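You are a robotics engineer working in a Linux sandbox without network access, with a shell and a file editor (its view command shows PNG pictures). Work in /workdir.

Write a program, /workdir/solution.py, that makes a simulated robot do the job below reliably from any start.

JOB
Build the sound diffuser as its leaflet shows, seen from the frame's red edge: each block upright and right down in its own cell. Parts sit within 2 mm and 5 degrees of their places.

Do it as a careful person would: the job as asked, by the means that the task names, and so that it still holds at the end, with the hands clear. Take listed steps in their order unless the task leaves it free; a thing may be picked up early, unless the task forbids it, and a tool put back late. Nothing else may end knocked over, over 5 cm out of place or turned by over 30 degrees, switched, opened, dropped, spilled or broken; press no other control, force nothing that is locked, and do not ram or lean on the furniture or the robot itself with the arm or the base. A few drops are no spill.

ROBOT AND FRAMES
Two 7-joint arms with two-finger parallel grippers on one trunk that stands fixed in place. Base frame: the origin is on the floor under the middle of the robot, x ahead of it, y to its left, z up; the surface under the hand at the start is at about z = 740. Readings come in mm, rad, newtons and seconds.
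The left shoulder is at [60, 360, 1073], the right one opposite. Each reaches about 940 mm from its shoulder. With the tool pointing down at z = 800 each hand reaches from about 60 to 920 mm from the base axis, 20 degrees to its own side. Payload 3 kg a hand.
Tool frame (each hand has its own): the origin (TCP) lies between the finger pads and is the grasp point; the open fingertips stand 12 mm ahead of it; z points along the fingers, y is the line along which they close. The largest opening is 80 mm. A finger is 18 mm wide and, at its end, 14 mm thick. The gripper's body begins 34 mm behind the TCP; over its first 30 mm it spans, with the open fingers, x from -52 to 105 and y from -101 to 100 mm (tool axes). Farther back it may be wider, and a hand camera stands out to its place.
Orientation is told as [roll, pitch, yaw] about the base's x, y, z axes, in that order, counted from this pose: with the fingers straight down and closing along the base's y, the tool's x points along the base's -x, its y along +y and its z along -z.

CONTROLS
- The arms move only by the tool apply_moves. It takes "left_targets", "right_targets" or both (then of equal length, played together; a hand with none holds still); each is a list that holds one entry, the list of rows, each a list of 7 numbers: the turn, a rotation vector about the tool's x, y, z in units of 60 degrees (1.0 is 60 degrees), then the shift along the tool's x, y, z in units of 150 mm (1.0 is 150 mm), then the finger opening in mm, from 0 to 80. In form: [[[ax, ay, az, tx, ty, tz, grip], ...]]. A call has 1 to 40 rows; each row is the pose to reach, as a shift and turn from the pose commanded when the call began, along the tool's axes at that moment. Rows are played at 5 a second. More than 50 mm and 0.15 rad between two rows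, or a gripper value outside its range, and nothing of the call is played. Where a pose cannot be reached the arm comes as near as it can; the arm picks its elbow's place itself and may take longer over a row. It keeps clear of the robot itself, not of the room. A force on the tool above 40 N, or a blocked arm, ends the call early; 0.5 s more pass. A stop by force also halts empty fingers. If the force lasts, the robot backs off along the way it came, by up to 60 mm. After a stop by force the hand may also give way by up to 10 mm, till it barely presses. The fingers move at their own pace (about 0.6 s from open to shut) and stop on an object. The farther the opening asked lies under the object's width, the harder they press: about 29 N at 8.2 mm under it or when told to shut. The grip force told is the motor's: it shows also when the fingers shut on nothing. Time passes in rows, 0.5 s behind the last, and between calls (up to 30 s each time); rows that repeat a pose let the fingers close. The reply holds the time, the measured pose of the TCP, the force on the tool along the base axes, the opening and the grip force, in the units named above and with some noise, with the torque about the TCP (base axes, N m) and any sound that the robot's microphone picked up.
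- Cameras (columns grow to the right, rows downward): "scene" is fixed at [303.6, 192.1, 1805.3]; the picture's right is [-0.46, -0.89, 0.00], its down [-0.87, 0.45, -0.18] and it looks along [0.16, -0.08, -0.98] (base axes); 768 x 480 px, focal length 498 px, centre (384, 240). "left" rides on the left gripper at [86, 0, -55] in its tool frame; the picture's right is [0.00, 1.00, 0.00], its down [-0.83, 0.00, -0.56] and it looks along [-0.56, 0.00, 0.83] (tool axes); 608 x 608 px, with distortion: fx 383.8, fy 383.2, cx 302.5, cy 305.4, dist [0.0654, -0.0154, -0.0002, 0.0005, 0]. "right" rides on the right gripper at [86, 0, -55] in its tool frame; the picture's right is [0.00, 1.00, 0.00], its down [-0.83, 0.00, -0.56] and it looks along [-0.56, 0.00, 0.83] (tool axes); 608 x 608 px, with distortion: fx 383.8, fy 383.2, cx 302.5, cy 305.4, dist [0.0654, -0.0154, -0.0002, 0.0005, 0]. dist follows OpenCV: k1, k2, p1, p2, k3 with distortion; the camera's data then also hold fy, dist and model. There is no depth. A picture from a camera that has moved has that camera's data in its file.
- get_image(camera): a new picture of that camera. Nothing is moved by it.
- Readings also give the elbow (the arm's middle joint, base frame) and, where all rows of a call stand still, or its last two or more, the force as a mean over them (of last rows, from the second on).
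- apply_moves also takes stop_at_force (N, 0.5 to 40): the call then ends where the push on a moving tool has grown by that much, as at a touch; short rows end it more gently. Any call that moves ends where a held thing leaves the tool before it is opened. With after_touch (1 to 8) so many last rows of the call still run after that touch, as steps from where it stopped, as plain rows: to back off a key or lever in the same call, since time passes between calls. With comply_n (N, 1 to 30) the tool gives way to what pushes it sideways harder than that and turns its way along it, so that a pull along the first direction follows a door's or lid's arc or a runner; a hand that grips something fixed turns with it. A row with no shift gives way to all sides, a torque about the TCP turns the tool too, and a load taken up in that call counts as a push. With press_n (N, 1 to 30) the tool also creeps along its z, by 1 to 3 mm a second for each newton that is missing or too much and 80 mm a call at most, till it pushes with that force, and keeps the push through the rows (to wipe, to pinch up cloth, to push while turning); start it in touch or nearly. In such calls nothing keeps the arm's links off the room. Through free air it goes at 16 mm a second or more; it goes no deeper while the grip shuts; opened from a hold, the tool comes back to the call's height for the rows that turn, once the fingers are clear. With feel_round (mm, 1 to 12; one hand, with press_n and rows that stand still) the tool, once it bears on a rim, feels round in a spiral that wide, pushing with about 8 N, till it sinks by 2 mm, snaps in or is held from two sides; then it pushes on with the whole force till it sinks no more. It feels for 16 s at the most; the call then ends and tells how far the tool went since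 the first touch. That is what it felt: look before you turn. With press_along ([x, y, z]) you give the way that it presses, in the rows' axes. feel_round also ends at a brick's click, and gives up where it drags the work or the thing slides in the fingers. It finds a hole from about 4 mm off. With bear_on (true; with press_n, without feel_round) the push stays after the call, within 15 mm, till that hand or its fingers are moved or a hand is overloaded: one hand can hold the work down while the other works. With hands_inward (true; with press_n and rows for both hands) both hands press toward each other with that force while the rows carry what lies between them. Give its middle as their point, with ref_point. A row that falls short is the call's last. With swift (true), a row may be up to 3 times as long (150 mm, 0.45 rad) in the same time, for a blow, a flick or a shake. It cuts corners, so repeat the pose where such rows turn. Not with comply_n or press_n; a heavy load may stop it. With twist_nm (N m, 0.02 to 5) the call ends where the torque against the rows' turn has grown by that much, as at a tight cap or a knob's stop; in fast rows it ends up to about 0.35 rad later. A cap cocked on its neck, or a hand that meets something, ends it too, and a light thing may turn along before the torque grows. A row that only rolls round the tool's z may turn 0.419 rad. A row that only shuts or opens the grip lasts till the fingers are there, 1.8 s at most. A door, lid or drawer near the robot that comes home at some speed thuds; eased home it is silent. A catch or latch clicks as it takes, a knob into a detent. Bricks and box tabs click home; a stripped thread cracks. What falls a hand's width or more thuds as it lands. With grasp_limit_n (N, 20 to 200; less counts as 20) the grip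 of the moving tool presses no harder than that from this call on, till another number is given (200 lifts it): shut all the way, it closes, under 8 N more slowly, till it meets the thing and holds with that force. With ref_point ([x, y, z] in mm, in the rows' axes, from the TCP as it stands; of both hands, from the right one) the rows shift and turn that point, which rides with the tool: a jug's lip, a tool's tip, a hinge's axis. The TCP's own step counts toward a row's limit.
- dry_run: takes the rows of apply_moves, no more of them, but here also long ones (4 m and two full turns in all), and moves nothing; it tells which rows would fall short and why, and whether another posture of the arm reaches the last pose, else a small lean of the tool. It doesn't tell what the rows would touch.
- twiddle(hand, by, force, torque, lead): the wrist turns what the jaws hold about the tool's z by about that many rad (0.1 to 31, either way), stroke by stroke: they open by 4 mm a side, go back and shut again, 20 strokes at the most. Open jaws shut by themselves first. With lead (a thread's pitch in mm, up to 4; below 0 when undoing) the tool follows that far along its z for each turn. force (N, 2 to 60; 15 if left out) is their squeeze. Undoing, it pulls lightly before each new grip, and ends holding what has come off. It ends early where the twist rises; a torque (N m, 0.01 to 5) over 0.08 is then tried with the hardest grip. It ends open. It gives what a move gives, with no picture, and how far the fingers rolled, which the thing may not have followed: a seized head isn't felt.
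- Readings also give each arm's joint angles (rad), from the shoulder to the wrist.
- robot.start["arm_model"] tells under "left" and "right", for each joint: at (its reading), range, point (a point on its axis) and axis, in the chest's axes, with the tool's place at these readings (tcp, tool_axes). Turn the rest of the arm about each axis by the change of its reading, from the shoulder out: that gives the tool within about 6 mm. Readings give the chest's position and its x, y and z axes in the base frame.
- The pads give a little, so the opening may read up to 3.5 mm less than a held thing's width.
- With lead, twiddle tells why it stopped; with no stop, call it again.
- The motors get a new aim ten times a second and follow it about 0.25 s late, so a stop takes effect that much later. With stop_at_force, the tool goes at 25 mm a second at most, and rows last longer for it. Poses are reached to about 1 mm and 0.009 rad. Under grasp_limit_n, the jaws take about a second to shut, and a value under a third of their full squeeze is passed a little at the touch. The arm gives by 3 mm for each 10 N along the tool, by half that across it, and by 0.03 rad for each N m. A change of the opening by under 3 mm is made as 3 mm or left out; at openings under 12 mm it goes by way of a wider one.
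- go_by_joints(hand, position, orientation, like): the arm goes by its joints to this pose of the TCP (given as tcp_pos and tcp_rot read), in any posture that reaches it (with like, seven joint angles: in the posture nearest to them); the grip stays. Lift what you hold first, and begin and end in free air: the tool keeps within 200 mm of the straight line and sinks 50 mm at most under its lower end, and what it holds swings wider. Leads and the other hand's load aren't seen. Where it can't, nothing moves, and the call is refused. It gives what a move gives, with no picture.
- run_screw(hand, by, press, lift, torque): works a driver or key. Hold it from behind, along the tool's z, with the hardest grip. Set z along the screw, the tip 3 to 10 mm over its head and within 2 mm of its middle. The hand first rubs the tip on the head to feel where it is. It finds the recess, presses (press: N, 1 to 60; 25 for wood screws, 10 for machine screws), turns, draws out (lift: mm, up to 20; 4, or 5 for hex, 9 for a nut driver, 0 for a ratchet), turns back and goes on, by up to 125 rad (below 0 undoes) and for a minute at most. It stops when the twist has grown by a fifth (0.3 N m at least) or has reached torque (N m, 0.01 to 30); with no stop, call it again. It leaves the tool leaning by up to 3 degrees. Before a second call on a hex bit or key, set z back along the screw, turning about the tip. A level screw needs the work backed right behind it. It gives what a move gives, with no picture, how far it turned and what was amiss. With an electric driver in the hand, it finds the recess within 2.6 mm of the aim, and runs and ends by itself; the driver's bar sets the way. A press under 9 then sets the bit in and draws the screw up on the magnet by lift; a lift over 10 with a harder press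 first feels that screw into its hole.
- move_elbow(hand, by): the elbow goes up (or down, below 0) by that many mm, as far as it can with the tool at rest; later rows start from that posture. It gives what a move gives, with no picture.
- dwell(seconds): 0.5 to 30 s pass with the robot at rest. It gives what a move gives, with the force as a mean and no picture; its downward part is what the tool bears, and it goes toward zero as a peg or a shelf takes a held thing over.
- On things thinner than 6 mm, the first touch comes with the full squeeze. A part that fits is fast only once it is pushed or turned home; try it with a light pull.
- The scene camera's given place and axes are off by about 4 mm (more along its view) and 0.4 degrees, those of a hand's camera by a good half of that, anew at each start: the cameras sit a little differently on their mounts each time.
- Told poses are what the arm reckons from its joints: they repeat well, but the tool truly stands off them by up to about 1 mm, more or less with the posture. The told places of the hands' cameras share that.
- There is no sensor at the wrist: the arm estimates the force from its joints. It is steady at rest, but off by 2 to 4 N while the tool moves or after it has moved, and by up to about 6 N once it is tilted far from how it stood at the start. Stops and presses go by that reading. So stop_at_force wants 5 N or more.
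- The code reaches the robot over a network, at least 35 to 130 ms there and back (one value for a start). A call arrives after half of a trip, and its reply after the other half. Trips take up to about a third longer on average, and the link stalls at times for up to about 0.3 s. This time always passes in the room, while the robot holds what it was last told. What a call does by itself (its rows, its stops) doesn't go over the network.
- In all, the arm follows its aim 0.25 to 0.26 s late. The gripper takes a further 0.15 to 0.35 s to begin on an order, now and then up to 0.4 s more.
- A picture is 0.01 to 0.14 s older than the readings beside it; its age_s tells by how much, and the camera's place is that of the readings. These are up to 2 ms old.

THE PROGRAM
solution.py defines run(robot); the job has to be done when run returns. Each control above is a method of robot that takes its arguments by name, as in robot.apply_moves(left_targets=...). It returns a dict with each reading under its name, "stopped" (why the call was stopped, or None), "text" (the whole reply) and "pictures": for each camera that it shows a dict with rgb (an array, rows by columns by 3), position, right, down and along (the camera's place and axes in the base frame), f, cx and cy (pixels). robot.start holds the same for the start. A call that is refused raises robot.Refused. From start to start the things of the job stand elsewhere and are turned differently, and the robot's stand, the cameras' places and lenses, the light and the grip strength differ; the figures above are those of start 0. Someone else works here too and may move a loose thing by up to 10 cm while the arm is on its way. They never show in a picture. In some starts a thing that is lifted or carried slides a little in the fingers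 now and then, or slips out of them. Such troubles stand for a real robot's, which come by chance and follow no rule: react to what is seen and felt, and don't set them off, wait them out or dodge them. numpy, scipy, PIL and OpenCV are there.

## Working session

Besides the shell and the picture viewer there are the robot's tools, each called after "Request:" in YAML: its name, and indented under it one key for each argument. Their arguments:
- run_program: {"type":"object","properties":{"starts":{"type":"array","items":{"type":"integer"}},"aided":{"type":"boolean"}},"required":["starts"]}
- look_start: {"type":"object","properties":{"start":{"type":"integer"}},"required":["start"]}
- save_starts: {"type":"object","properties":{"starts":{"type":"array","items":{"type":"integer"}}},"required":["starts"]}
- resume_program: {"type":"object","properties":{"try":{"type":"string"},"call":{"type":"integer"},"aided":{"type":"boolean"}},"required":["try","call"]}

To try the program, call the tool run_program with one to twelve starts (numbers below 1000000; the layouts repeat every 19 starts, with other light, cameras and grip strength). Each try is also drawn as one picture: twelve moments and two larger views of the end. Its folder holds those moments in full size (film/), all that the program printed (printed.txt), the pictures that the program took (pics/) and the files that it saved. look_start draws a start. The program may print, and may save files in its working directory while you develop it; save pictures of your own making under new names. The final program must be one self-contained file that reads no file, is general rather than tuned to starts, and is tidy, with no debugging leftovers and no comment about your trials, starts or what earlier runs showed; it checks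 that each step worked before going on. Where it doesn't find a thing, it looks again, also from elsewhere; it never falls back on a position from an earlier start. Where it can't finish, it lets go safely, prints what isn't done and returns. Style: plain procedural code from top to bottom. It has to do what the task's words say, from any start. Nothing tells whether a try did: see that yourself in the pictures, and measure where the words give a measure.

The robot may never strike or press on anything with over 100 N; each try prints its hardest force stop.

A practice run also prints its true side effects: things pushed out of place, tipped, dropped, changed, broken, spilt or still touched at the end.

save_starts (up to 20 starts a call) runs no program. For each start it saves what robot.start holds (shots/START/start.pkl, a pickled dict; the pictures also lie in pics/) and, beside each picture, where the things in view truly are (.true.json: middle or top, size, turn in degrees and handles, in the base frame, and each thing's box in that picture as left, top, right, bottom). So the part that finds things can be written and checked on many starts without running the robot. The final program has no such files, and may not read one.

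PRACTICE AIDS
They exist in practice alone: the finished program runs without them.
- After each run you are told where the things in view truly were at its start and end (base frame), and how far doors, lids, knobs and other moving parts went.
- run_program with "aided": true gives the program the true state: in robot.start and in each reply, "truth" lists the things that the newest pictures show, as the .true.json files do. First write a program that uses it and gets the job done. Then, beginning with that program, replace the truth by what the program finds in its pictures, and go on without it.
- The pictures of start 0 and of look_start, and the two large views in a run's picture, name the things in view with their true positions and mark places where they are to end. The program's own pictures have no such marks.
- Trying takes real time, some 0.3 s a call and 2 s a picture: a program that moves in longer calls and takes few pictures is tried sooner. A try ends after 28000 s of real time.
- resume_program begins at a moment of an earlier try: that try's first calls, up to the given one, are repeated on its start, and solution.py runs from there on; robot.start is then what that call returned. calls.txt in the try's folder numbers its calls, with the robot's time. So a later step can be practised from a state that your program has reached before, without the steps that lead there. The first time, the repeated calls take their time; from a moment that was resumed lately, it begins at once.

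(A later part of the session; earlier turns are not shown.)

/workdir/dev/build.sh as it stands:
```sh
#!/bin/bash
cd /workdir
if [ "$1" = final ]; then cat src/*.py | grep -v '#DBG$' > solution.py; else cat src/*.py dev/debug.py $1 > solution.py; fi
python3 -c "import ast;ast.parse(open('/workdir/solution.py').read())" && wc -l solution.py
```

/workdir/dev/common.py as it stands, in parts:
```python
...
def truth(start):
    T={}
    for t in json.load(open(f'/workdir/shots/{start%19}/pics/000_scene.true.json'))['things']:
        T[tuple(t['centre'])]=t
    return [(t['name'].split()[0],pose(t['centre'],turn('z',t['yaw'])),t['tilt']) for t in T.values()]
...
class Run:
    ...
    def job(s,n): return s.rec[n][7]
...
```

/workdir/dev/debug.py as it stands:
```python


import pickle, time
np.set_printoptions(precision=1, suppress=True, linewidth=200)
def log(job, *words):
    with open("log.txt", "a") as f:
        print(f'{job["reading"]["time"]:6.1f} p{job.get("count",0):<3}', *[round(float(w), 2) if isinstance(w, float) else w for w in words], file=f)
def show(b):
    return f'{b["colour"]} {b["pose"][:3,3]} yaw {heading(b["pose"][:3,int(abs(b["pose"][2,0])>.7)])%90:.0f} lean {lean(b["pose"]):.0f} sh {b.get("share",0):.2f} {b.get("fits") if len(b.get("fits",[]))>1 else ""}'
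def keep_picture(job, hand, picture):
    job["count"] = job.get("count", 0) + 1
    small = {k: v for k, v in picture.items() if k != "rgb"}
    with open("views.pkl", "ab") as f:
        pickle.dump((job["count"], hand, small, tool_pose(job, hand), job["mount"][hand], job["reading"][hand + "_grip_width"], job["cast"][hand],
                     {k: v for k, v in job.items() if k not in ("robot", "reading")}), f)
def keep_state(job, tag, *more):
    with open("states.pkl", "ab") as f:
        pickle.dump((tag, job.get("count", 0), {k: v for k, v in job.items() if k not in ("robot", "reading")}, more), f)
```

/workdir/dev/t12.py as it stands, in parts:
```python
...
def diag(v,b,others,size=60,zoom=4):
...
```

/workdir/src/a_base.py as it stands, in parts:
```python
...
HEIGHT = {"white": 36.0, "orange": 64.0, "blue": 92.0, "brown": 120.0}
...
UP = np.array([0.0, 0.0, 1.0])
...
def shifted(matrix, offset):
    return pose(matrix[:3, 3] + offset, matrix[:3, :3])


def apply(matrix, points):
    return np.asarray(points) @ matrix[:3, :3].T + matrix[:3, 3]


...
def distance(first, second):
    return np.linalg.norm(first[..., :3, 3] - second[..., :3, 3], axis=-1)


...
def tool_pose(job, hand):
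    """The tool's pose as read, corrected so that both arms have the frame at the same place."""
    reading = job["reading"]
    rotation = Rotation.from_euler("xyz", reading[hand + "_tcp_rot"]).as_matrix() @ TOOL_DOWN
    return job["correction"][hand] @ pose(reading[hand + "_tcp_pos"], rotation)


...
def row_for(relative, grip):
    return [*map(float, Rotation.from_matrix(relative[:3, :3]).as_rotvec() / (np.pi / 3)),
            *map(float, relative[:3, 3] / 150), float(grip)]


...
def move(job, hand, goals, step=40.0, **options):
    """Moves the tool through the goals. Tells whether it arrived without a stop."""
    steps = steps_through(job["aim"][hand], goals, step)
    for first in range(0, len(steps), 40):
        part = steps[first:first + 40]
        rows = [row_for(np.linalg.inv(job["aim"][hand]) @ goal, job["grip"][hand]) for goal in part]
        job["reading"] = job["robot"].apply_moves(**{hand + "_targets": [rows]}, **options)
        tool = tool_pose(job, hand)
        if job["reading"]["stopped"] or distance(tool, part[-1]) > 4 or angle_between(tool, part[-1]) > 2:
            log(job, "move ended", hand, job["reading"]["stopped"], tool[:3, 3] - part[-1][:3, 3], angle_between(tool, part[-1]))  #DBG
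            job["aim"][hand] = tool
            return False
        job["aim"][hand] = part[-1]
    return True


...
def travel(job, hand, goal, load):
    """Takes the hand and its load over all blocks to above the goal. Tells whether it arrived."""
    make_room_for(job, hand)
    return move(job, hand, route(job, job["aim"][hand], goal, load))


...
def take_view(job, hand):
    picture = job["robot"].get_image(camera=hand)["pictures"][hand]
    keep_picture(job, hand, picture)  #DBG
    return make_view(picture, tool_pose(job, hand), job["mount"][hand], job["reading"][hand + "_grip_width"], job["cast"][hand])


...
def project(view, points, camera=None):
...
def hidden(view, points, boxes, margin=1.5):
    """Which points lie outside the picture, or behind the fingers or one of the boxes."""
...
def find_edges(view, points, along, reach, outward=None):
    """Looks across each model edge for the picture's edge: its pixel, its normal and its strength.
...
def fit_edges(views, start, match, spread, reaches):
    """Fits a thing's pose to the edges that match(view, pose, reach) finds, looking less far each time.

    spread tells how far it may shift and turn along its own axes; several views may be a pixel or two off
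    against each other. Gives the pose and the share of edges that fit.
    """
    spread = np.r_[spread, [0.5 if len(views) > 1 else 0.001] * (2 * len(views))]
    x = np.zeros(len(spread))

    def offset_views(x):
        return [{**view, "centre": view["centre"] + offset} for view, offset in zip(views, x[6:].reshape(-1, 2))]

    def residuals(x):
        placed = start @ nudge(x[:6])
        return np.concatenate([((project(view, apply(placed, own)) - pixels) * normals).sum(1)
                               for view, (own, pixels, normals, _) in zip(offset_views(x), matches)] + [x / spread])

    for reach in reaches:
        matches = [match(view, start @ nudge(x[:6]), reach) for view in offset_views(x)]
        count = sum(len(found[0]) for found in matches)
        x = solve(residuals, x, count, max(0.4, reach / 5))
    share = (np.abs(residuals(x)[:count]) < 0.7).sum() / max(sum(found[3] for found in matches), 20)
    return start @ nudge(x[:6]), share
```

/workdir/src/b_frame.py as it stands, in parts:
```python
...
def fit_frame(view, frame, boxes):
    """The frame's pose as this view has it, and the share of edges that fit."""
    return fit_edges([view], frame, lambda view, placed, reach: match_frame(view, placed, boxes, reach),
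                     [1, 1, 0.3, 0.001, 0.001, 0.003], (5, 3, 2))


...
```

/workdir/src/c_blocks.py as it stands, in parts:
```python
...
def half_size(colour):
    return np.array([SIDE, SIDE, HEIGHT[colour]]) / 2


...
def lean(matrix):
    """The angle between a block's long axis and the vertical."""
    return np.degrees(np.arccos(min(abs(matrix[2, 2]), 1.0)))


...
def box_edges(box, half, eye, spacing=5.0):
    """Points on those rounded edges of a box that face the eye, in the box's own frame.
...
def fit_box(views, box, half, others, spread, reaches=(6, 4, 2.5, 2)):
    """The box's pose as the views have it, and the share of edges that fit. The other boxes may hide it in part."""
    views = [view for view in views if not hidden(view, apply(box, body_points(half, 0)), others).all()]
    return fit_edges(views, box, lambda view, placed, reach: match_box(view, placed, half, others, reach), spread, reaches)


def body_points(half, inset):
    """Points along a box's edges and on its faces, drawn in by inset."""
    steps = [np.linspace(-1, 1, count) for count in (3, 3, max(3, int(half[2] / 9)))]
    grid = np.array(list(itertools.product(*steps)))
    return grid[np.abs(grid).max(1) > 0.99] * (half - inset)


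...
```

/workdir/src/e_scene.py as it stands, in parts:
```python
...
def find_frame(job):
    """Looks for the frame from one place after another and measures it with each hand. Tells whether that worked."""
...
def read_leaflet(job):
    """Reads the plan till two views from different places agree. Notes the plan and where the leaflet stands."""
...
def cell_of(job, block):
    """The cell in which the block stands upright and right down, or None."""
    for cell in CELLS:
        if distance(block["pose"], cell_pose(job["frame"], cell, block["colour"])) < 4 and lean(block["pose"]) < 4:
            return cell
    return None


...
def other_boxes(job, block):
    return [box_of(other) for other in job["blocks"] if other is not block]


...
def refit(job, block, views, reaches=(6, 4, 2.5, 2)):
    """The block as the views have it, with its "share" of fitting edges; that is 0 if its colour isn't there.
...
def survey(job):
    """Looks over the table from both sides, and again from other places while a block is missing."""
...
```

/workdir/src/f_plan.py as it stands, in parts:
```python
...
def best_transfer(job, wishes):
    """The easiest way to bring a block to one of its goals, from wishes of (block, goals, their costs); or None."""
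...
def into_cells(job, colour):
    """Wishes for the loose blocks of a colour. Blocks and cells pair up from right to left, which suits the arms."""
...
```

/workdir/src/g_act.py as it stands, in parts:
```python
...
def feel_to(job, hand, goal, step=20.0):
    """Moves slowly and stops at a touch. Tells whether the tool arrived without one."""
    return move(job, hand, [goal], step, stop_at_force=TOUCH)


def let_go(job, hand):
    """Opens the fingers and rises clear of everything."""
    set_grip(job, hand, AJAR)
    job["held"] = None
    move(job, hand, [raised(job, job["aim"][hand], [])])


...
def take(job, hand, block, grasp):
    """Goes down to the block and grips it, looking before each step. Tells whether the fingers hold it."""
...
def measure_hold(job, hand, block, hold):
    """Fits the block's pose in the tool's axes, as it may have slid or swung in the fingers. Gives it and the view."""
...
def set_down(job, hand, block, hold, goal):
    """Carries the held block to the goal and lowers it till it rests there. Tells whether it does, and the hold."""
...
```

Request:
run_program:
  starts: [13]

```text
start 13: the program ran to its end; ended at 325 s after 219 calls; force stops 0; side effects: none; picture: runs/009_start13/film.png
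truly, at the start (base frame, mm): white diffuser block middle [447.0, -23.0, 768.0], turned -75.0 degrees; white diffuser block middle [450.0, -187.0, 768.0], turned 114.0 degrees; white diffuser block middle [436.0, 142.0, 768.0], turned -93.0 degrees; white diffuser block middle [436.0, -328.0, 768.0], turned -90.0 degrees; orange diffuser block middle [436.0, 68.0, 782.0], turned -87.0 degrees; orange diffuser block middle [436.0, -402.0, 782.0], turned -93.0 degrees; orange diffuser block middle [511.0, 142.0, 782.0], turned -90.0 degrees; orange diffuser block middle [507.0, -295.0, 782.0], turned -97.0 degrees; orange diffuser block middle [511.0, 68.0, 782.0], turned -94.0 degrees; blue diffuser block middle [511.0, -402.0, 796.0], turned -90.0 degrees; blue diffuser block middle [586.0, 142.0, 796.0], turned -87.0 degrees; blue diffuser block middle [586.0, -328.0, 796.0], turned -94.0 degrees; blue diffuser block middle [586.0, 68.0, 796.0], turned -90.0 degrees; blue diffuser block middle [586.0, -402.0, 796.0], turned -87.0 degrees; brown diffuser block middle [661.0, 142.0, 810.0], turned -94.0 degrees; brown diffuser block middle [661.0, -303.0, 810.0], turned 163.0 degrees
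truly, at the end (base frame, mm): white diffuser block middle [617.0, -109.0, 777.0], turned -180.0 degrees; white diffuser block middle [574.0, -150.0, 777.0], turned -180.0 degrees; white diffuser block middle [659.0, -67.0, 777.0], turned -90.0 degrees; white diffuser block middle [659.0, -236.0, 777.0], turned 90.0 degrees; orange diffuser block middle [436.0, 68.0, 782.0], turned -87.0 degrees; orange diffuser block middle [436.0, -402.0, 782.0], turned -93.0 degrees; orange diffuser block middle [511.0, 142.0, 782.0], turned -90.0 degrees; orange diffuser block middle [507.0, -295.0, 782.0], turned -97.0 degrees; orange diffuser block middle [511.0, 68.0, 782.0], turned -94.0 degrees; blue diffuser block middle [511.0, -402.0, 796.0], turned -90.0 degrees; blue diffuser block middle [586.0, 142.0, 796.0], turned -87.0 degrees; blue diffuser block middle [426.0, -163.0, 796.0], turned -89.0 degrees; blue diffuser block middle [586.0, 68.0, 796.0], turned -90.0 degrees; blue diffuser block middle [586.0, -402.0, 796.0], turned -87.0 degrees; brown diffuser block middle [661.0, 142.0, 810.0], turned -94.0 degrees; brown diffuser block middle [476.0, -38.0, 810.0], turned -180.0 degrees
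Not finished: no white block was found that a hand can take and set in. Cells still to fill, as (row from the red edge, column from the right): [(0, 0), (0, 1), (0, 3), (0, 4), (0, 5), (1, 0), (1, 1), (1, 2), (1, 4), (1, 5), (2, 1), (2, 2), (2, 3), (2, 5)]
```

```bash
cd /workdir && grep -v "  found" runs/009_start13/log.txt | cut -c1-170 | head -120
```

```text
  15.1 p5   calibrated right [ 615.9 -129.5  772.4] [ 0.  -0.   0.1] 0.95
  31.0 p9   calibrated left [ 615.9 -130.8  772.5] [-0.   0.   0.1] 0.98
  39.0 p10  leaflet right 20 0 blorwhblorbrorbrblwhbrorwhblorbrwhbl
  40.7 p11  leaflet right -110 0 blorwhblorbrorbrblwhbrorwhblorbrwhbl
  61.9 p17  mat (np.float64(-230.0), np.float64(-318.0), np.float64(318.0))
  61.9 p17  survey 6 {'white': 0, 'orange': 0, 'blue': 0, 'brown': 0}
  61.9 p17  TRANSFER right white [ 449.6 -187.   768.4] yaw 24 lean 0 sh 0.78 [0.78, 0.59, 0.51] grasp [ 0.  0. 11.] yaw -66 tilt 0 to (0, 2) 0
  67.3 p18    look white [ 450.3 -186.7  768.5] yaw 24 lean 0 sh 0.98 [0.98, 0.8, 0.53] [0.7 0.3 0. ]
  73.2 p19    look white [ 450.  -186.4  768.4] yaw 24 lean 0 sh 0.71 [0.71, 0.43, 0.45] [-0.3  0.4 -0. ]
  75.0 p19    grip 37.5 31.7
  78.7 p20    hold 0.92 1 [-0.1  0.2  0.3] [-0.   0.4 -0. ]
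  85.1 p21    hold 0.94 1 [ 0.8  0.1 -0.9] [ 0.1 -0.5 -0. ]
  85.1 p21    frame 0.76 [-0.1  0.3  0.3]
  86.4 p21      line up [-0.7 -0.4 -0. ]
  87.4 p21      line up [ 0.4  0.6 -0. ]
  88.4 p21      line up [ 0.1 -0.3  0. ]
  89.5 p21      line up [ 0.1 -0.4  0. ]
  92.2 p21  move ended right stopped in row 6 (right hand): the force on the tool changed by as much as was asked; the commanded pose now lies on the row's line, as far a
  92.2 p22    hold 1.0 1 [-0.3 -0.   0.6] [-0.1  0.5  0. ]
  92.2 p22    down [ 0.5 -0.7 11.8] [-1.3, -0.7, -0.4]
  94.3 p23    hold 0.92 1 [ 0.3  0.  -0.6] [ 0.  -0.5  0. ]
  94.3 p23    frame 0.76 [0.2 0.4 0.4]
  95.5 p23      line up [ 0.2 -0.4 -0. ]
  96.5 p23      line up [-0.8  0.1 -0. ]
  97.5 p23      line up [ 0.4 -0.2 -0. ]
  98.5 p23      line up [ 0.4 -0.1 -0. ]
 101.3 p23  move ended right stopped in row 6 (right hand): the force on the tool changed by as much as was asked; the commanded pose now lies on the row's line, as far a
 101.3 p24    hold 0.97 1 [-0.3  0.   0.6] [-0.   0.5 -0. ]
 101.3 p24    down [ 0.7 -0.3 12.2] [-0.6, 0.1, 0.2]
 103.4 p25    hold 0.94 1 [ 0.6 -0.  -1. ] [ 0.  -0.9 -0. ]
 103.4 p25    frame 0.75 [0.  0.5 0.3]
 104.5 p25      line up [0.5 0.1 0. ]
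 105.6 p25      line up [-0.3 -0.2  0. ]
 106.6 p25      line up [-0.4 -0.2  0. ]
 107.6 p25      line up [0.  0.8 0. ]
 110.2 p25  move ended right stopped in row 5 (right hand): the force on the tool changed by as much as was asked; the commanded pose now lies on the row's line, as far a
 110.2 p26    hold 0.92 1 [-0.5  0.   0.9] [-0.   0.9  0. ]
 110.2 p26    down [ 1.   0.2 12.4] [-0.5, -0.7, 0.8]
 112.3 p27    hold 0.94 1 [ 0.4 -0.  -0.7] [-0.  -0.8 -0. ]
 112.3 p27    frame 0.8 [-0.2  0.4  0.1]
 113.5 p27      line up [0.2 0.  0. ]
 116.4 p27  move ended right stopped in row 12 (right hand): the force on the tool changed by as much as was asked; the commanded pose now lies on the row's line, as far 
 116.4 p28    hold 0.83 1 [-0.1  0.   0.7] [ 0.1  1.1 -0. ]
 116.4 p28    down [0.3 0.3 0.3] [0.1, -1.5, 1.1]
 119.1 p29    look white [ 573.3 -150.4  777.5] yaw 0 lean 0 sh 0.76 [0.76, 0.65, 0.51] [-0.4  0.9  0. ]
 119.1 p29  TRANSFER right white [447.  -23.  768.5] yaw 15 lean 0 sh 0.84 [0.84, 0.56, 0.66] grasp [ 0.  0. 11.] yaw 105 tilt 8 to (1, 3) 0
 123.5 p30    look white [446.8 -23.9 768.5] yaw 15 lean 0 sh 1.00 [1.0, 0.67, 0.61] [-0.1 -0.9  0. ]
 129.4 p31    look white [447.1 -23.5 768.4] yaw 15 lean 0 sh 0.78 [0.78, 0.41, 0.59] [ 0.2  0.4 -0. ]
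 131.3 p31    grip 37.5 31.7
 136.2 p32    hold 0.86 1 [-0.7  0.2  0.2] [-0.1  0.4  0.1]
 142.6 p33    hold 0.91 1 [ 0.3  0.  -0.2] [-0.  -0.1 -0. ]
 142.6 p33    frame 0.78 [-0.   0.2  0.3]
 143.7 p33      line up [-0.3  0.5  0. ]
 144.8 p33      line up [-0.2 -0.6  0. ]
 145.8 p33      line up [0.4 0.4 0. ]
 146.8 p33      line up [ 0.1 -0.6  0. ]
 150.9 p33  move ended right stopped in row 12 (right hand): the force on the tool changed by as much as was asked; the commanded pose now lies on the row's line, as far 
 150.9 p34    hold 0.78 5 [ 0.1 -0.   0.3] [-0.  -1.7  0.1]
 150.9 p34    down [ 0.4 -0.2 -0.6] [-0.7, 0.0, 2.1]
 153.6 p35    look white [ 615.6 -108.9  778.5] yaw 0 lean 90 sh 0.59 [0.55, 0.59, 0.51] [-0.2  0.1  1. ]
 153.6 p35  TRANSFER right white [435.5 141.7 768.5] yaw 88 lean 0 sh 0.80 [0.8, 0.58, 0.59] grasp [ 0.  0. 16.] yaw -2 tilt 0 to (2, 4) 0
 156.5 p36    look white [435.6 142.  768.5] yaw 87 lean 0 sh 0.86 [0.86, 0.65, 0.57] [0.1 0.3 0. ]
 162.2 p37    look white [435.5 142.1 768.4] yaw 87 lean 0 sh 0.86 [0.86, 0.47, 0.67] [-0.1  0.1 -0. ]
 164.1 p37    grip 37.2 32.7
 167.3 p38    hold 0.97 1 [-0.2  0.2  0.5] [-0.   0.8  0.1]
 173.8 p39    hold 0.95 1 [ 0.5 -0.  -0.3] [ 0.   0.3 -0. ]
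 173.8 p39    frame 0.75 [ 0.4 -0.   0.2]
 175.0 p39      line up [ 0.  -0.1  0. ]
 176.7 p39  move ended right stopped in row 6 (right hand): the force on the tool changed by as much as was asked; the commanded pose now lies on the row's line, as far a
 176.7 p40    hold 0.78 1 [ 2.  -0.3 -1.2] [-0.1  0.8 -0.2]
 176.7 p40    down [-2.  -0.  13.8] [-2.0, -1.1, 0.8]
 178.8 p41    hold 0.92 1 [-2.2  0.4  1.3] [-0.1 -1.   0.1]
 178.8 p41    frame 0.73 [0.4 0.  0.1]
 180.0 p41      line up [-0.1  0.1  0. ]
 183.1 p41  move ended right stopped in row 12 (right hand): the force on the tool changed by as much as was asked; the commanded pose now lies on the row's line, as far 
 183.1 p42    hold 0.75 1 [ 0.5 -0.  -0.3] [ 0.   0.4 -0.1]
 183.1 p42    down [-0.6 -0.3  0.6] [-0.2, -0.2, 0.9]
 185.8 p43    look white [658.7 -67.1 777.5] yaw 90 lean 0 sh 0.69 [0.69, 0.57, 0.49] [ 0.7 -0.4  0. ]
 185.8 p43  TRANSFER right white [ 435.6 -328.   768.4] yaw 89 lean 0 sh 0.88 [0.88, 0.71, 0.7] grasp [ 0.  0. 16.] yaw -1 tilt 0 to [ 425.8 -113.4  768.5] 0
 189.1 p44    look white [ 435.7 -328.   768.5] yaw 90 lean 0 sh 0.96 [0.96, 0.72, 0.57] [ 0.1 -0.1  0. ]
 194.8 p45    look white [ 435.9 -328.   768.5] yaw 90 lean 0 sh 0.88 [0.88, 0.46, 0.59] [0.2 0.  0. ]
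 196.7 p45    grip 37.2 31.9
 200.2 p46    hold 0.78 1 [ 0.6  0.2 -0.1] [ 0.  -0.1  0. ]
 207.6 p47    hold 1.0 1 [0.2 0.  0.2] [-0.   1.1 -0. ]
 208.7 p47      line up [ 0.2  1.  -0. ]
 209.7 p47      line up [ 0.2  0.1 -0. ]
 211.5 p47  move ended right stopped in row 6 (right hand): the force on the tool changed by as much as was asked; the commanded pose now lies on the row's line, as far a
 211.5 p48    hold 0.95 1 [ 0.  0. -0.] [0.  0.2 0. ]
 211.5 p48    down [ 0.8 -0.4  0. ] [0.2, -0.6, 0.2]
 214.2 p49    look white [ 426.6 -113.6  768.5] yaw 1 lean 0 sh 0.86 [0.86, 0.65, 0.57] [ 0.8 -0.2  0. ]
 214.2 p49  TRANSFER right brown [ 660.6 -302.8  810.4] yaw 73 lean 0 sh 0.90  grasp [ 0.  0. 49.] yaw -17 tilt 0 to [475.7 -38.4 810.5] 0
 218.3 p50    look brown [ 661.  -302.9  810.4] yaw 73 lean 0 sh 0.69  [ 0.4 -0.1 -0. ]
 221.0 p51    look brown [ 660.9 -302.9  810.4] yaw 73 lean 0 sh 0.61  [-0.1 -0.  -0. ]
 222.8 p51    grip 37.8 32.1
 226.4 p52    hold 0.9 1 [-1.4 -0.1  0.4] [ 0.3  0.1 -0. ]
 233.8 p53    hold 0.87 1 [ 0.1 -0.1 -0. ] [0.2 0.  0.1]
 234.9 p53      line up [ 1.4 -0.6 -0. ]
 235.9 p53      line up [-0.3 -0.5  0. ]
 236.9 p53      line up [0.2 0.5 0. ]
 237.9 p53      line up [-0.4 -0.7 -0. ]
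 240.7 p53  move ended right stopped in row 6 (right hand): the force on the tool changed by as much as was asked; the commanded pose now lies on the row's line, as far a
 240.7 p54    hold 0.91 1 [-0. -0.  0.] [0.1 0.1 0.1]
 240.7 p54    down [ 0.3 -0.3 -0.4] [1.1, -0.4, 0.5]
 243.3 p55    look brown [475.8 -38.2 810.4] yaw 1 lean 0 sh 0.70  [ 0.1  0.2 -0. ]
 243.3 p55  TRANSFER right white [ 426.6 -113.6  768.5] yaw 1 lean 0 sh 0.86 [0.86, 0.65, 0.57] grasp [ 0.  0. 11.] yaw 91 tilt 0 to (2, 0) -90
 247.2 p56    look white [ 427.  -114.2  768.5] yaw 0 lean 0 sh 1.00 [1.0, 0.43, 0.82] [ 0.4 -0.6  0. ]
 253.2 p57    look white [ 426.9 -114.2  768.5] yaw 0 lean 0 sh 0.76 [0.76, 0.57, 0.48] [-0. -0.  0.]
 255.0 p57    grip 37.5 32.1
 261.8 p58    hold 0.92 1 [-0.4  0.2 -0. ] [-0.   1.1  0.1]
 268.3 p59    hold 0.92 1 [ 0.2  0.1 -0.2] [-0.  -0.3  0. ]
 268.3 p59    frame 0.75 [ 0.4 -0.1  0. ]
 269.4 p59      line up [ 0.   0.1 -0. ]
 272.6 p59  move ended right stopped in row 12 (right hand): the force on the tool changed by as much as was asked; the commanded pose now lies on the row's line, as far 
 272.6 p60    hold 0.73 1 [ 0.3  0.  -0.1] [ 0.1  0.3 -0.1]
 272.6 p60    down [0.4 0.3 0.5] [0.2, -0.4, 1.6]
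 275.4 p61    look white [ 659.4 -235.3  778.5] yaw 90 lean 90 sh 0.86 [0.8, 0.45, 0.86] [1.1 0.4 1. ]
 275.4 p61  TRANSFER right blue [ 585.6 -328.   796.4] yaw 86 lean 0 sh 0.92  grasp [ 0.  0. 35.] yaw -4 tilt 0 to [ 425.9 -163.4  796.5] 0
 279.0 p62    look blue [ 585.8 -328.   796.4] yaw 86 lean 0 sh 0.62  [ 0.1  0.  -0. ]
 282.8 p63    look blue [ 585.8 -328.1  796.4] yaw 86 lean 0 sh 0.83  [ 0.1 -0.  -0. ]
 284.7 p63    grip 37.8 32.3
```

```bash
cd /workdir && cat > dev/exp1.py <<'E'

def build(job):
    find_frame(job); read_leaflet(job); survey(job)
    for colour in ("brown", "white"):
        hand, block, grasp, goal = best_transfer(job, into_cells(job, colour))
        log(job, "TRANSFER", hand, show(block), grasp[:3,3], lean(grasp), cell_of(job, {**block, "pose": goal}))
        assert take(job, hand, block, grasp)
        job["held"] = block; half = half_size(colour); hold = np.linalg.inv(grasp); origin = block["pose"]
        travel(job, hand, goal @ grasp, [(hold, half)])
        hold, view = measure_hold(job, hand, block, hold)
        foot = -np.sign(goal[2, :3]) * (np.abs(goal[2, :3]) > 0.7) * half
        def where(): return apply(tool_pose(job, hand) @ hold, foot) - apply(goal, foot)
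        for mode, off in (("f", (1.5, 0)), ("f", (0, 1.5)), ("f", (-2, 2)), ("f", (1.2, -1.2)), ("s", (1.5, 0)), ("s", (0, 1.5)), ("s", (-1.2, 1.2)), ("s", (1.2, -1.2))):
            feel_to(job, hand, shifted(goal, [*off, 17]) @ np.linalg.inv(hold))
            feel_to(job, hand, shifted(job["aim"][hand], -21 * UP), 2.0)
            log(job, mode, off, "touch", where())
            if where()[2] > 5:
                if mode == "f":
                    along = tool_pose(job, hand)[:3, :3].T @ -UP
                    job["reading"] = job["robot"].apply_moves(**{hand + "_targets": [[row_for(np.eye(4), 0)] * 2]}, press_n=10, feel_round=3, press_along=list(map(float, along)))
                    job["aim"][hand] = tool_pose(job, hand)
                    log(job, "   ", where(), job["reading"]["stopped"], [l for l in job["reading"]["text"].split("\n") if not l.startswith(("left_", "right_", "chest", "time"))])
                else:
                    base = job["aim"][hand]
                    way = [shifted(base, [r * np.cos(a), r * np.sin(a), -1.5]) for r, a in zip(np.linspace(0, 2.2, 30), np.arange(30) * 0.7)] + [shifted(base, [0, 0, -1.5])]
                    move(job, hand, way)
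                    log(job, "   spiral", where(), job["reading"][hand + "_ft_force"])
                    feel_to(job, hand, shifted(tool_pose(job, hand), -16 * UP), 2.0)
                    log(job, "   then", where())
            move(job, hand, [shifted(job["aim"][hand], (20 - where()[2]) * UP)])
            hold, view = measure_hold(job, hand, block, hold)
        set_down(job, hand, block, hold, origin); let_go(job, hand)
E
sed -i 's/job\["reading"\]\["stopped"\], tool\[:3, 3\] - part/(job["reading"]["stopped"] or "")[:75], tool[:3, 3] - part/' src/a_base.py; dev/build.sh dev/exp1.py
```

```text
1182 solution.py
```

Request:
run_program:
  starts: [13]

```text
start 13: the program crashed; ended at 65 s after 42 calls; force stops 0; side effects: none; picture: runs/010_start13/film.png
truly, at the start (base frame, mm): white diffuser block middle [447.0, -23.0, 768.0], turned -75.0 degrees; white diffuser block middle [450.0, -187.0, 768.0], turned 114.0 degrees; white diffuser block middle [436.0, 142.0, 768.0], turned -93.0 degrees; white diffuser block middle [436.0, -328.0, 768.0], turned -90.0 degrees; orange diffuser block middle [436.0, 68.0, 782.0], turned -87.0 degrees; orange diffuser block middle [436.0, -402.0, 782.0], turned -93.0 degrees; orange diffuser block middle [511.0, 142.0, 782.0], turned -90.0 degrees; orange diffuser block middle [507.0, -295.0, 782.0], turned -97.0 degrees; orange diffuser block middle [511.0, 68.0, 782.0], turned -94.0 degrees; blue diffuser block middle [511.0, -402.0, 796.0], turned -90.0 degrees; blue diffuser block middle [586.0, 142.0, 796.0], turned -87.0 degrees; blue diffuser block middle [586.0, -328.0, 796.0], turned -94.0 degrees; blue diffuser block middle [586.0, 68.0, 796.0], turned -90.0 degrees; blue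 diffuser block middle [586.0, -402.0, 796.0], turned -87.0 degrees; brown diffuser block middle [661.0, 142.0, 810.0], turned -94.0 degrees; brown diffuser block middle [661.0, -303.0, 810.0], turned 163.0 degrees
truly, at the end (base frame, mm): white diffuser block middle [447.0, -23.0, 768.0], turned -75.0 degrees; white diffuser block middle [450.0, -187.0, 768.0], turned 114.0 degrees; white diffuser block middle [436.0, 142.0, 768.0], turned -93.0 degrees; white diffuser block middle [436.0, -328.0, 768.0], turned -90.0 degrees; orange diffuser block middle [436.0, 68.0, 782.0], turned -87.0 degrees; orange diffuser block middle [436.0, -402.0, 782.0], turned -93.0 degrees; orange diffuser block middle [511.0, 142.0, 782.0], turned -90.0 degrees; orange diffuser block middle [507.0, -295.0, 782.0], turned -97.0 degrees; orange diffuser block middle [511.0, 68.0, 782.0], turned -94.0 degrees; blue diffuser block middle [511.0, -402.0, 796.0], turned -90.0 degrees; blue diffuser block middle [586.0, 142.0, 796.0], turned -87.0 degrees; blue diffuser block middle [586.0, -328.0, 796.0], turned -94.0 degrees; blue diffuser block middle [586.0, 68.0, 796.0], turned -90.0 degrees; blue diffuser block middle [586.0, -402.0, 796.0], turned -87.0 degrees; brown diffuser block middle [661.0, 142.0, 810.0], turned -94.0 degrees; brown diffuser block middle [661.0, -303.0, 810.0], turned 163.0 degrees
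Traceback (most recent call last):
  File "solution.py", line 1126, in run
    trouble = build(job)
  File "solution.py", line 1157, in build
    assert take(job, hand, block, grasp)
           ~~~~^^^^^^^^^^^^^^^^^^^^^^^^^
AssertionError
```

```bash
cd /workdir && grep -v "  found\|move ended\|calibr\|leaflet" runs/010_start13/log.txt | cut -c1-330 | head -120
```

```text
  60.4 p17  mat (np.float64(-230.0), np.float64(-318.0), np.float64(318.0))
  60.4 p17  survey 6 {'white': 0, 'orange': 0, 'blue': 0, 'brown': 0}
  60.4 p17  TRANSFER right brown [ 660.8 -401.7  810.7] yaw 87 lean 0 sh 0.91  [ 0.  0. 49.] 0.0 (1, 1)
  64.9 p18    look brown [ 660.3 -401.8  810.7] yaw 87 lean 0 sh 0.45  [-0.5 -0.1 -0. ]
```

```bash
cd /workdir/dev && cat > t14.py <<'E'
from t12 import *
R=Run(sys.argv[1]); ims=[]
for n in map(int,sys.argv[2:]):
    v=R.view(n); job=R.job(n)
    b=job['held'] and None
    b=min(job['blocks'],key=lambda b:np.linalg.norm((b['pose']-v['tool'])[:2,3])); s=refit(job,b,[v],(10,6,4,2.5,2)); print(show(s))
    ims.append(diag(v,s,other_boxes(job,b),300,2.4))
cv2.imwrite('../tmp/a.png',np.hstack(ims))
E
python3 t14.py '010*' 18; cp ../tmp/a.png ../tmp/b.png; python3 t14.py '009*' 51; python3 -c "
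import cv2,numpy as np
cv2.imwrite('../tmp/a.png',np.hstack([cv2.imread('../tmp/b.png'),cv2.imread('../tmp/a.png')]))"
```

```text
brown [ 660.32 -401.83  810.72] yaw 87 lean 0 sh 0.45 
brown [ 660.9  -302.91  810.43] yaw 73 lean 0 sh 0.61 
```

View /workdir/tmp/a.png

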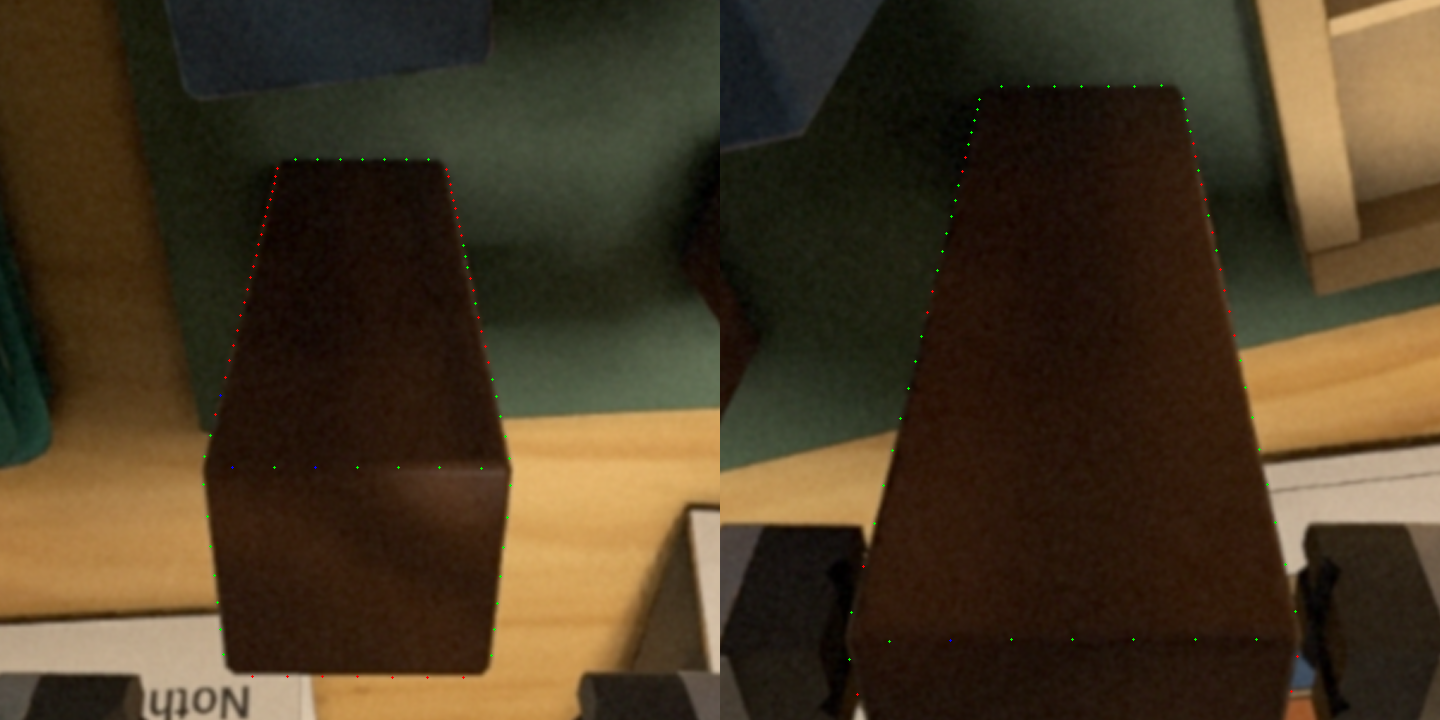

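```bash
cd /workdir/dev && cat > t15.py <<'E'
from common import *
import common
R=Run('009*'); T=truth(13)
for gamma in (1,2.2):
  for bev in (1,2):
    common.BEVEL=bev; out={c:[] for c in HEIGHT}
    for n in (12,13,14,15,16,17,18,19,30,31,36,37,44,45,50,51,62,63):
        v=R.view(n); job=R.job(max(n,18))
        raw=cv2.imread(R.files[n-1])[:,:,::-1].astype(np.float32)
        v['rgb']=cv2.GaussianBlur(255*(raw/255)**gamma,(0,0),.7); v['level']=cv2.GaussianBlur(v['rgb'],(0,0),4)+(12 if gamma==1 else 2)
        for b in job['blocks']:
            others=other_boxes(job,b)+job['ground'][2:]; half=half_size(b['colour'])
            if hidden(v,apply(b['pose'],body_points(half,0)),others).mean()>.4: continue
            P,sh=fit_box([v],b['pose'],half,others,[5,5,.05,.001,.001,.2])
            own,along,outline=box_edges(P,half,v['camera'][:3,3]); s=~hidden(v,apply(P,own),others)&outline; pts=apply(P,own[s])
            pix,nr,st=find_edges(v,pts,along[s]@P[:3,:3].T,2); p=project(v,pts)
            r=((pix-p)*nr).sum(1)*np.sign(((p-project(v,P[:3,3]))*nr).sum(1))
            d=distance(P,v['camera']); out[b['colour']].append((d,np.median(r[st>.1]),sh))
    print(gamma,bev,*[f"{c}: near {np.mean([r for d,r,s in o if d<220]):.2f} far {np.mean([r for d,r,s in o if d>300]):.2f} sh {np.mean([s for d,r,s in o if d<220]):.2f}/{np.mean([s for d,r,s in o if d>300]):.2f};" for c,o in out.items()])
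E
python3 t15.py 2>&1 | grep -v Warn
```

```text
1 1 white: near -0.13 far -0.26 sh 0.70/0.78; orange: near -0.34 far -0.31 sh 0.66/0.81; blue: near -0.11 far -0.27 sh 0.72/0.80; brown: near -0.14 far -0.31 sh 0.64/0.82;
1 2 white: near 0.01 far -0.15 sh 0.88/0.82; orange: near -0.15 far -0.16 sh 0.91/0.86; blue: near -0.15 far -0.11 sh 0.79/0.92; brown: near -0.25 far -0.17 sh 0.71/0.95;
2.2 1 white: near -0.26 far -0.31 sh 0.68/0.73; orange: near -0.33 far -0.36 sh 0.70/0.73; blue: near -0.16 far -0.26 sh 0.64/0.80; brown: near -0.20 far -0.26 sh 0.60/0.85;
2.2 2 white: near -0.13 far -0.20 sh 0.85/0.78; orange: near -0.12 far -0.25 sh 0.92/0.80; blue: near -0.17 far -0.10 sh 0.73/0.89; brown: near -0.21 far -0.08 sh 0.70/0.92;
```

```bash
cd /workdir && cat > dev/ed.py <<'E'
def sub(f,a,b):
    f='/workdir/src/'+f; s=open(f).read(); assert s.count(a)>=1,(f,a); open(f,'w').write(s.replace(a,b))
def func(f,name,new):
    import re
    f='/workdir/src/'+f; s=open(f).read(); a=s.index('def '+name+'(')
    m=re.search(r'\n\n\n(?=\S)',s[a:]); b=a+m.start()+1 if m else len(s)
    t=s[:a]+new.strip('\n')+'\n'+s[b:] if new.strip() else s[:a]+s[b+2:]
    open(f,'w').write(t)
E
cd dev && python3 - <<'E'
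from ed import *
sub('a_base.py','''    share = (np.abs(residuals(x)[:count]) < 0.7).sum() / max(sum(found[3] for found in matches), 20)
''','''    tolerance = 0.45 + 110 / min([distance(view["camera"], start) for view in views] + [400])
    share = (np.abs(residuals(x)[:count]) < tolerance).sum() / max(sum(found[3] for found in matches), 20)
''')
E
cd .. && dev/build.sh dev/exp1.py
```

```text
1183 solution.py
```

Request:
run_program:
  starts: [13]

```text
start 13: the program ran to its end; ended at 332 s after 166 calls; force stops 0; side effects: none; picture: runs/011_start13/film.png
truly, at the start (base frame, mm): white diffuser block middle [447.0, -23.0, 768.0], turned -75.0 degrees; white diffuser block middle [450.0, -187.0, 768.0], turned 114.0 degrees; white diffuser block middle [436.0, 142.0, 768.0], turned -93.0 degrees; white diffuser block middle [436.0, -328.0, 768.0], turned -90.0 degrees; orange diffuser block middle [436.0, 68.0, 782.0], turned -87.0 degrees; orange diffuser block middle [436.0, -402.0, 782.0], turned -93.0 degrees; orange diffuser block middle [511.0, 142.0, 782.0], turned -90.0 degrees; orange diffuser block middle [507.0, -295.0, 782.0], turned -97.0 degrees; orange diffuser block middle [511.0, 68.0, 782.0], turned -94.0 degrees; blue diffuser block middle [511.0, -402.0, 796.0], turned -90.0 degrees; blue diffuser block middle [586.0, 142.0, 796.0], turned -87.0 degrees; blue diffuser block middle [586.0, -328.0, 796.0], turned -94.0 degrees; blue diffuser block middle [586.0, 68.0, 796.0], turned -90.0 degrees; blue diffuser block middle [586.0, -402.0, 796.0], turned -87.0 degrees; brown diffuser block middle [661.0, 142.0, 810.0], turned -94.0 degrees; brown diffuser block middle [661.0, -303.0, 810.0], turned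 163.0 degrees
truly, at the end (base frame, mm): white diffuser block middle [447.0, -23.0, 768.0], turned -75.0 degrees; white diffuser block middle [450.0, -187.0, 768.0], turned 114.0 degrees; white diffuser block middle [436.0, 142.0, 768.0], turned -93.0 degrees; white diffuser block middle [436.0, -328.0, 768.0], turned -90.0 degrees; orange diffuser block middle [436.0, 68.0, 782.0], turned -87.0 degrees; orange diffuser block middle [436.0, -402.0, 782.0], turned -93.0 degrees; orange diffuser block middle [511.0, 142.0, 782.0], turned -90.0 degrees; orange diffuser block middle [507.0, -295.0, 782.0], turned -97.0 degrees; orange diffuser block middle [511.0, 68.0, 782.0], turned -94.0 degrees; blue diffuser block middle [511.0, -402.0, 796.0], turned -90.0 degrees; blue diffuser block middle [586.0, 142.0, 796.0], turned -87.0 degrees; blue diffuser block middle [586.0, -328.0, 796.0], turned -94.0 degrees; blue diffuser block middle [586.0, 68.0, 796.0], turned -90.0 degrees; blue diffuser block middle [586.0, -402.0, 796.0], turned -87.0 degrees; brown diffuser block middle [661.0, 142.0, 810.0], turned -94.0 degrees; brown diffuser block middle [661.0, -303.0, 810.0], turned 163.0 degrees
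The diffuser is built.
```

```bash
cd /workdir && grep -v "  found\|move ended\|calibr\|leaflet" runs/011_start13/log.txt | cut -c1-330 | head -120
```

```text
  60.5 p17  mat (np.float64(-230.0), np.float64(-318.0), np.float64(318.0))
  60.5 p17  survey 6 {'white': 0, 'orange': 0, 'blue': 0, 'brown': 0}
  60.5 p17  TRANSFER right brown [ 660.6 -402.3  810.9] yaw 87 lean 0 sh 0.94  [ 0.  0. 49.] 0.0 (1, 1)
  65.3 p18    look brown [ 660.3 -402.2  810.9] yaw 86 lean 0 sh 0.70  [-0.3  0.1 -0. ]
  68.0 p19    look brown [ 660.5 -401.6  810.9] yaw 87 lean 0 sh 0.81  [ 0.2  0.5 -0. ]
  69.9 p19    grip 37.8 31.7
  72.7 p20    hold 0.94 1 [-0.3  0.1  0.4] [-0.   0.3  0.1]
  79.9 p20  f (1.5, 0) touch [ 2.3 -0.3 12.2]
  97.9 p20      [ 3.6 -0.8 -1.4] None ["right joints allow a turn about the tool's z of: [2.443, -4.538]", 'the right tool went since the first touch: [0.7, -1.3, -0.6]']
  98.9 p21    hold 0.94 1 [ 1.3 -0.2 -0.9] [ 0.4  1.1 -0.1]
 102.9 p21  f (0, 1.5) touch [-1.5 -1.8 -0.2]
 103.9 p22    hold 0.97 1 [-0.2 -0.1  0.1] [ 0.2 -0.1  0. ]
 106.8 p22  f (-2, 2) touch [-2.1  2.6 13.7]
 123.8 p22      [ 0.1  1.1 13. ] None ["right joints allow a turn about the tool's z of: [2.443, -4.538]", 'the right tool went since the first touch: [1.0, -2.7, -0.3]']
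 124.8 p23    hold 0.91 1 [ 0.9 -0.  -0.2] [0.  1.3 0.2]
 127.6 p23  f (1.2, -1.2) touch [ 1.  -0.9 13.5]
 144.9 p23      [-0.1 -2.  12.3] None ["right joints allow a turn about the tool's z of: [2.443, -4.538]", 'the right tool went since the first touch: [-2.3, -0.7, -1.1]']
 145.9 p24    hold 0.84 1 [-1.2 -0.1 -0.3] [ 0.  -0.9 -0. ]
 148.6 p24  s (1.5, 0) touch [ 1.6  0.3 13.9]
 155.6 p24     spiral [ 1.3  0.6 13.7] [-0.6, -0.5, 3.8]
 157.0 p24     then [ 1.1  0.5 13.5]
 158.0 p25    hold 0.94 1 [ 0.1  0.2 -0.1] [-0.2 -0.5  0. ]
 160.8 p25  s (0, 1.5) touch [ 0.5  1.3 13.6]
 167.8 p25     spiral [ 1.9  1.6 13.7] [1.7, -0.5, 4.3]
 169.2 p25     then [ 1.2  1.7 13.6]
 170.2 p26    hold 0.97 1 [ 0.2 -0.  -0.1] [0.  0.1 0.1]
 173.0 p26  s (-1.2, 1.2) touch [-0.5  0.4 13.9]
 180.0 p26     spiral [-0.7  1.1 13.8] [0.2, -0.4, 1.1]
 181.3 p26     then [-1.   0.8 13.8]
 182.3 p27    hold 0.94 1 [0.1 0.  0. ] [-0.   0.2 -0. ]
 185.0 p27  s (1.2, -1.2) touch [ 1.7 -1.9 13.3]
 191.9 p27     spiral [ 1.5 -0.9 13.3] [0.2, -0.7, 2.6]
 193.3 p27     then [ 1.2 -1.1 13.2]
 194.3 p28    hold 0.97 1 [-0.1  0.   0. ] [-0.  0. -0.]
 197.8 p29    hold 0.99 1 [-0.3  0.   0.1] [-0.4  0.1 -0. ]
 205.2 p30    hold 0.97 1 [-0.8  0.2  0.2] [ 0.2 -1.2  0. ]
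 207.1 p30      line up [-0.1 -0.4  0. ]
 208.1 p30      line up [0.3 0.6 0. ]
 209.1 p30      line up [-0.  -0.4  0. ]
 210.3 p30      line up [0.3 0.8 0. ]
 212.9 p31    hold 0.87 1 [-0.2 -0.1 -0. ] [ 0.  -0.7 -0. ]
 212.9 p31    down [ 0.2 -0.1 -0.3] [-1.0, -0.7, 2.3]
 215.4 p31  TRANSFER right white [ 449.5 -187.2  768.9] yaw 24 lean 0 sh 0.77 [0.77, 0.62, 0.59] [ 0.  0. 11.] 0.0 (0, 2)
 218.5 p32    look white [ 449.8 -186.5  768.9] yaw 24 lean 0 sh 1.00 [1.0, 0.82, 0.74] [0.3 0.7 0. ]
 224.4 p33    look white [ 449.9 -186.3  768.9] yaw 24 lean 0 sh 0.84 [0.84, 0.58, 0.67] [0.  0.2 0. ]
 225.8 p33    grip 37.2 32.2
 229.4 p34    hold 1.0 1 [-0.5  0.1  0.1] [ 0.  -0.1  0.1]
 236.5 p34  f (1.5, 0) touch [ 2.8  0.5 13.7]
 242.8 p34      [-0.7 -0.5 -0.2] stopped in row 2 (right hand): it sank and bears again, or is held from two sides; the commanded pose is now the measured one ["right joints allow a turn about the tool's z of: [2.443, -4.712]", 'the right tool went since the first touch: [-3.2, -1.0, -13.6]', 'stopped in row 2 (right hand): it s
 243.8 p35    hold 1.0 1 [ 0.7  0.  -0.8] [0.  0.2 0. ]
 246.6 p35  f (0, 1.5) touch [ 0.6  1.6 14.6]
 250.9 p35      [-1.4 -0.6  0.7] stopped in row 2 (right hand): it sank and bears again, or is held from two sides; the commanded pose is now the measured one ["right joints allow a turn about the tool's z of: [2.443, -4.712]", 'the right tool went since the first touch: [-1.8, -2.2, -13.8]', 'stopped in row 2 (right hand): it s
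 251.9 p36    hold 0.94 1 [ 0.3 -0.  -0.5] [-0.1 -1.1  0. ]
 254.6 p36  f (-2, 2) touch [-1.4  2.1 15.1]
 259.2 p36      [-2.1 -0.3  1.1] stopped in row 2 (right hand): it sank and bears again, or is held from two sides; the commanded pose is now the measured one ["right joints allow a turn about the tool's z of: [2.269, -4.712]", 'the right tool went since the first touch: [-0.8, -2.4, -13.9]', 'stopped in row 2 (right hand): it s
 260.2 p37    hold 0.75 1 [-0.2  0.  -0.6] [ 0.1 -0.4 -0.1]
 262.8 p37  f (1.2, -1.2) touch [ 2.  -1.  15.9]
 267.9 p37      [-1.5 -0.7  1.9] stopped in row 2 (right hand): it sank and bears again, or is held from two sides; the commanded pose is now the measured one ["right joints allow a turn about the tool's z of: [2.443, -4.712]", 'the right tool went since the first touch: [-3.7, -0.1, -13.7]', 'stopped in row 2 (right hand): it s
 268.9 p38    hold 0.78 1 [-0.1  0.  -0.3] [ 0.1 -0.6 -0.1]
 271.3 p38  s (1.5, 0) touch [ 1.8 -0.4 16.4]
 278.3 p38     spiral [ 2.7  0.5 16.2] [1.3, 0.4, 3.4]
 279.7 p38     then [ 2.6  0.4 16.3]
 280.7 p39    hold 0.75 1 [-0.1  0.  -0.2] [-0.1 -0.5  0. ]
 283.2 p39  s (0, 1.5) touch [-0.6 -0.1 15.6]
 290.2 p39     spiral [-0.6  0.7 13.9] [1.0, -1.0, -0.9]
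 292.6 p39     then [-0.3  1.2  2.8]
 293.6 p40    hold 0.97 2 [-0.4  0.   2.4] [-0.3  0.5 -0. ]
 297.8 p40  s (-1.2, 1.2) touch [-0.7  1.4  0.3]
 298.8 p41    hold 1.0 1 [ 0.1 -0.  -0.1] [ 0.  0. -0.]
 301.5 p41  s (1.2, -1.2) touch [ 1.1 -0.9 14. ]
 308.5 p41     spiral [ 1.  -1.2 12.6] [0.8, -1.5, -0.2]
 311.0 p41     then [ 1.6 -1.3  0.6]
 312.0 p42    hold 0.97 1 [-0.   0.   0.1] [-0.1  0.  -0. ]
 315.5 p43    hold 0.97 1 [-0.1 -0.  -0.2] [0.1 2.5 0. ]
 322.9 p44    hold 1.0 1 [ 0.3 -0.1 -0.2] [0.  0.3 0. ]
 324.0 p44      line up [-0.2 -0.4  0. ]
 325.0 p44      line up [ 0.1 -0.   0. ]
 326.3 p45    hold 1.0 1 [-0.1  0.   0. ] [ 0. -0. -0.]
 326.3 p45    down [-0.4  0.2  0.6] [-0.1, -1.9, 0.6]
```

```bash
cd /workdir && cat > dev/exp2.py <<'E'

def build(job):
    find_frame(job); read_leaflet(job); survey(job)
    for colour, side in (("brown", 1), ("orange", -1)):
        wishes = into_cells(job, colour)
        hand, block, grasp, goal = best_transfer(job, wishes[-2:] if side > 0 else wishes[:2])
        log(job, "TRANSFER", hand, show(block), grasp[:3,3], lean(grasp), cell_of(job, {**block, "pose": goal}))
        assert take(job, hand, block, grasp)
        job["held"] = block; half = half_size(colour); hold = np.linalg.inv(grasp); origin = block["pose"]
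        take_view(job, hand)
        travel(job, hand, goal @ grasp, [(hold, half)])
        take_view(job, hand)
        foot = -np.sign(goal[2, :3]) * (np.abs(goal[2, :3]) > 0.7) * half
        feel_to(job, hand, shifted(goal, [0, 0, 18]) @ np.linalg.inv(hold))
        view = take_view(job, hand)
        across = np.abs(hold[1, :3]) > 0.7
        m, share = fit_box([view], view["tool"] @ hold, half, other_boxes(job, block), np.r_[2, 2, 0.05, np.where(across, 0.03, 0.01)])
        new = np.linalg.inv(view["tool"]) @ m
        frame, fs = fit_frame(view, job["frame"], other_boxes(job, block) + [(m, half)])
        target = frame @ np.linalg.inv(job["frame"]) @ goal
        log(job, share, fs, "foot moved", apply(m, foot) - apply(view["tool"] @ hold, foot), "frame", target[:3,3] - goal[:3,3])
        hold = new
        def where(): return (apply(tool_pose(job, hand) @ hold, foot) - apply(target, foot)).round(2).tolist()
        aim = target @ np.linalg.inv(hold); last = np.zeros(3)
        for off in ((0, 0), (0, 0), (.5, 0), (1, 0), (-.5, 0), (-1, 0), (0, .5), (0, 1), (0, -.5), (0, -1)):
            off = np.r_[off, 0]; aim = shifted(aim, off - last); last = off; trace = []
            for k in range(4):
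                move(job, hand, [shifted(aim, 20 * UP), shifted(aim, 15 * UP)], 3.0)
                trace.append(where()); error = (off - where()) * [1, 1, 0]
                if np.linalg.norm(error) < 0.25: break
                aim = shifted(aim, error)
            went = feel_to(job, hand, shifted(job["aim"][hand], -6 * UP), 2.0)
            log(job, off[:2], *trace, "IN" if went else "rim", where())
            move(job, hand, [shifted(job["aim"][hand], (20 - where()[2]) * UP)])
        set_down(job, hand, block, hold, origin); let_go(job, hand)
    return "experiment"
E
dev/build.sh dev/exp2.py
```

```text
1187 solution.py
```

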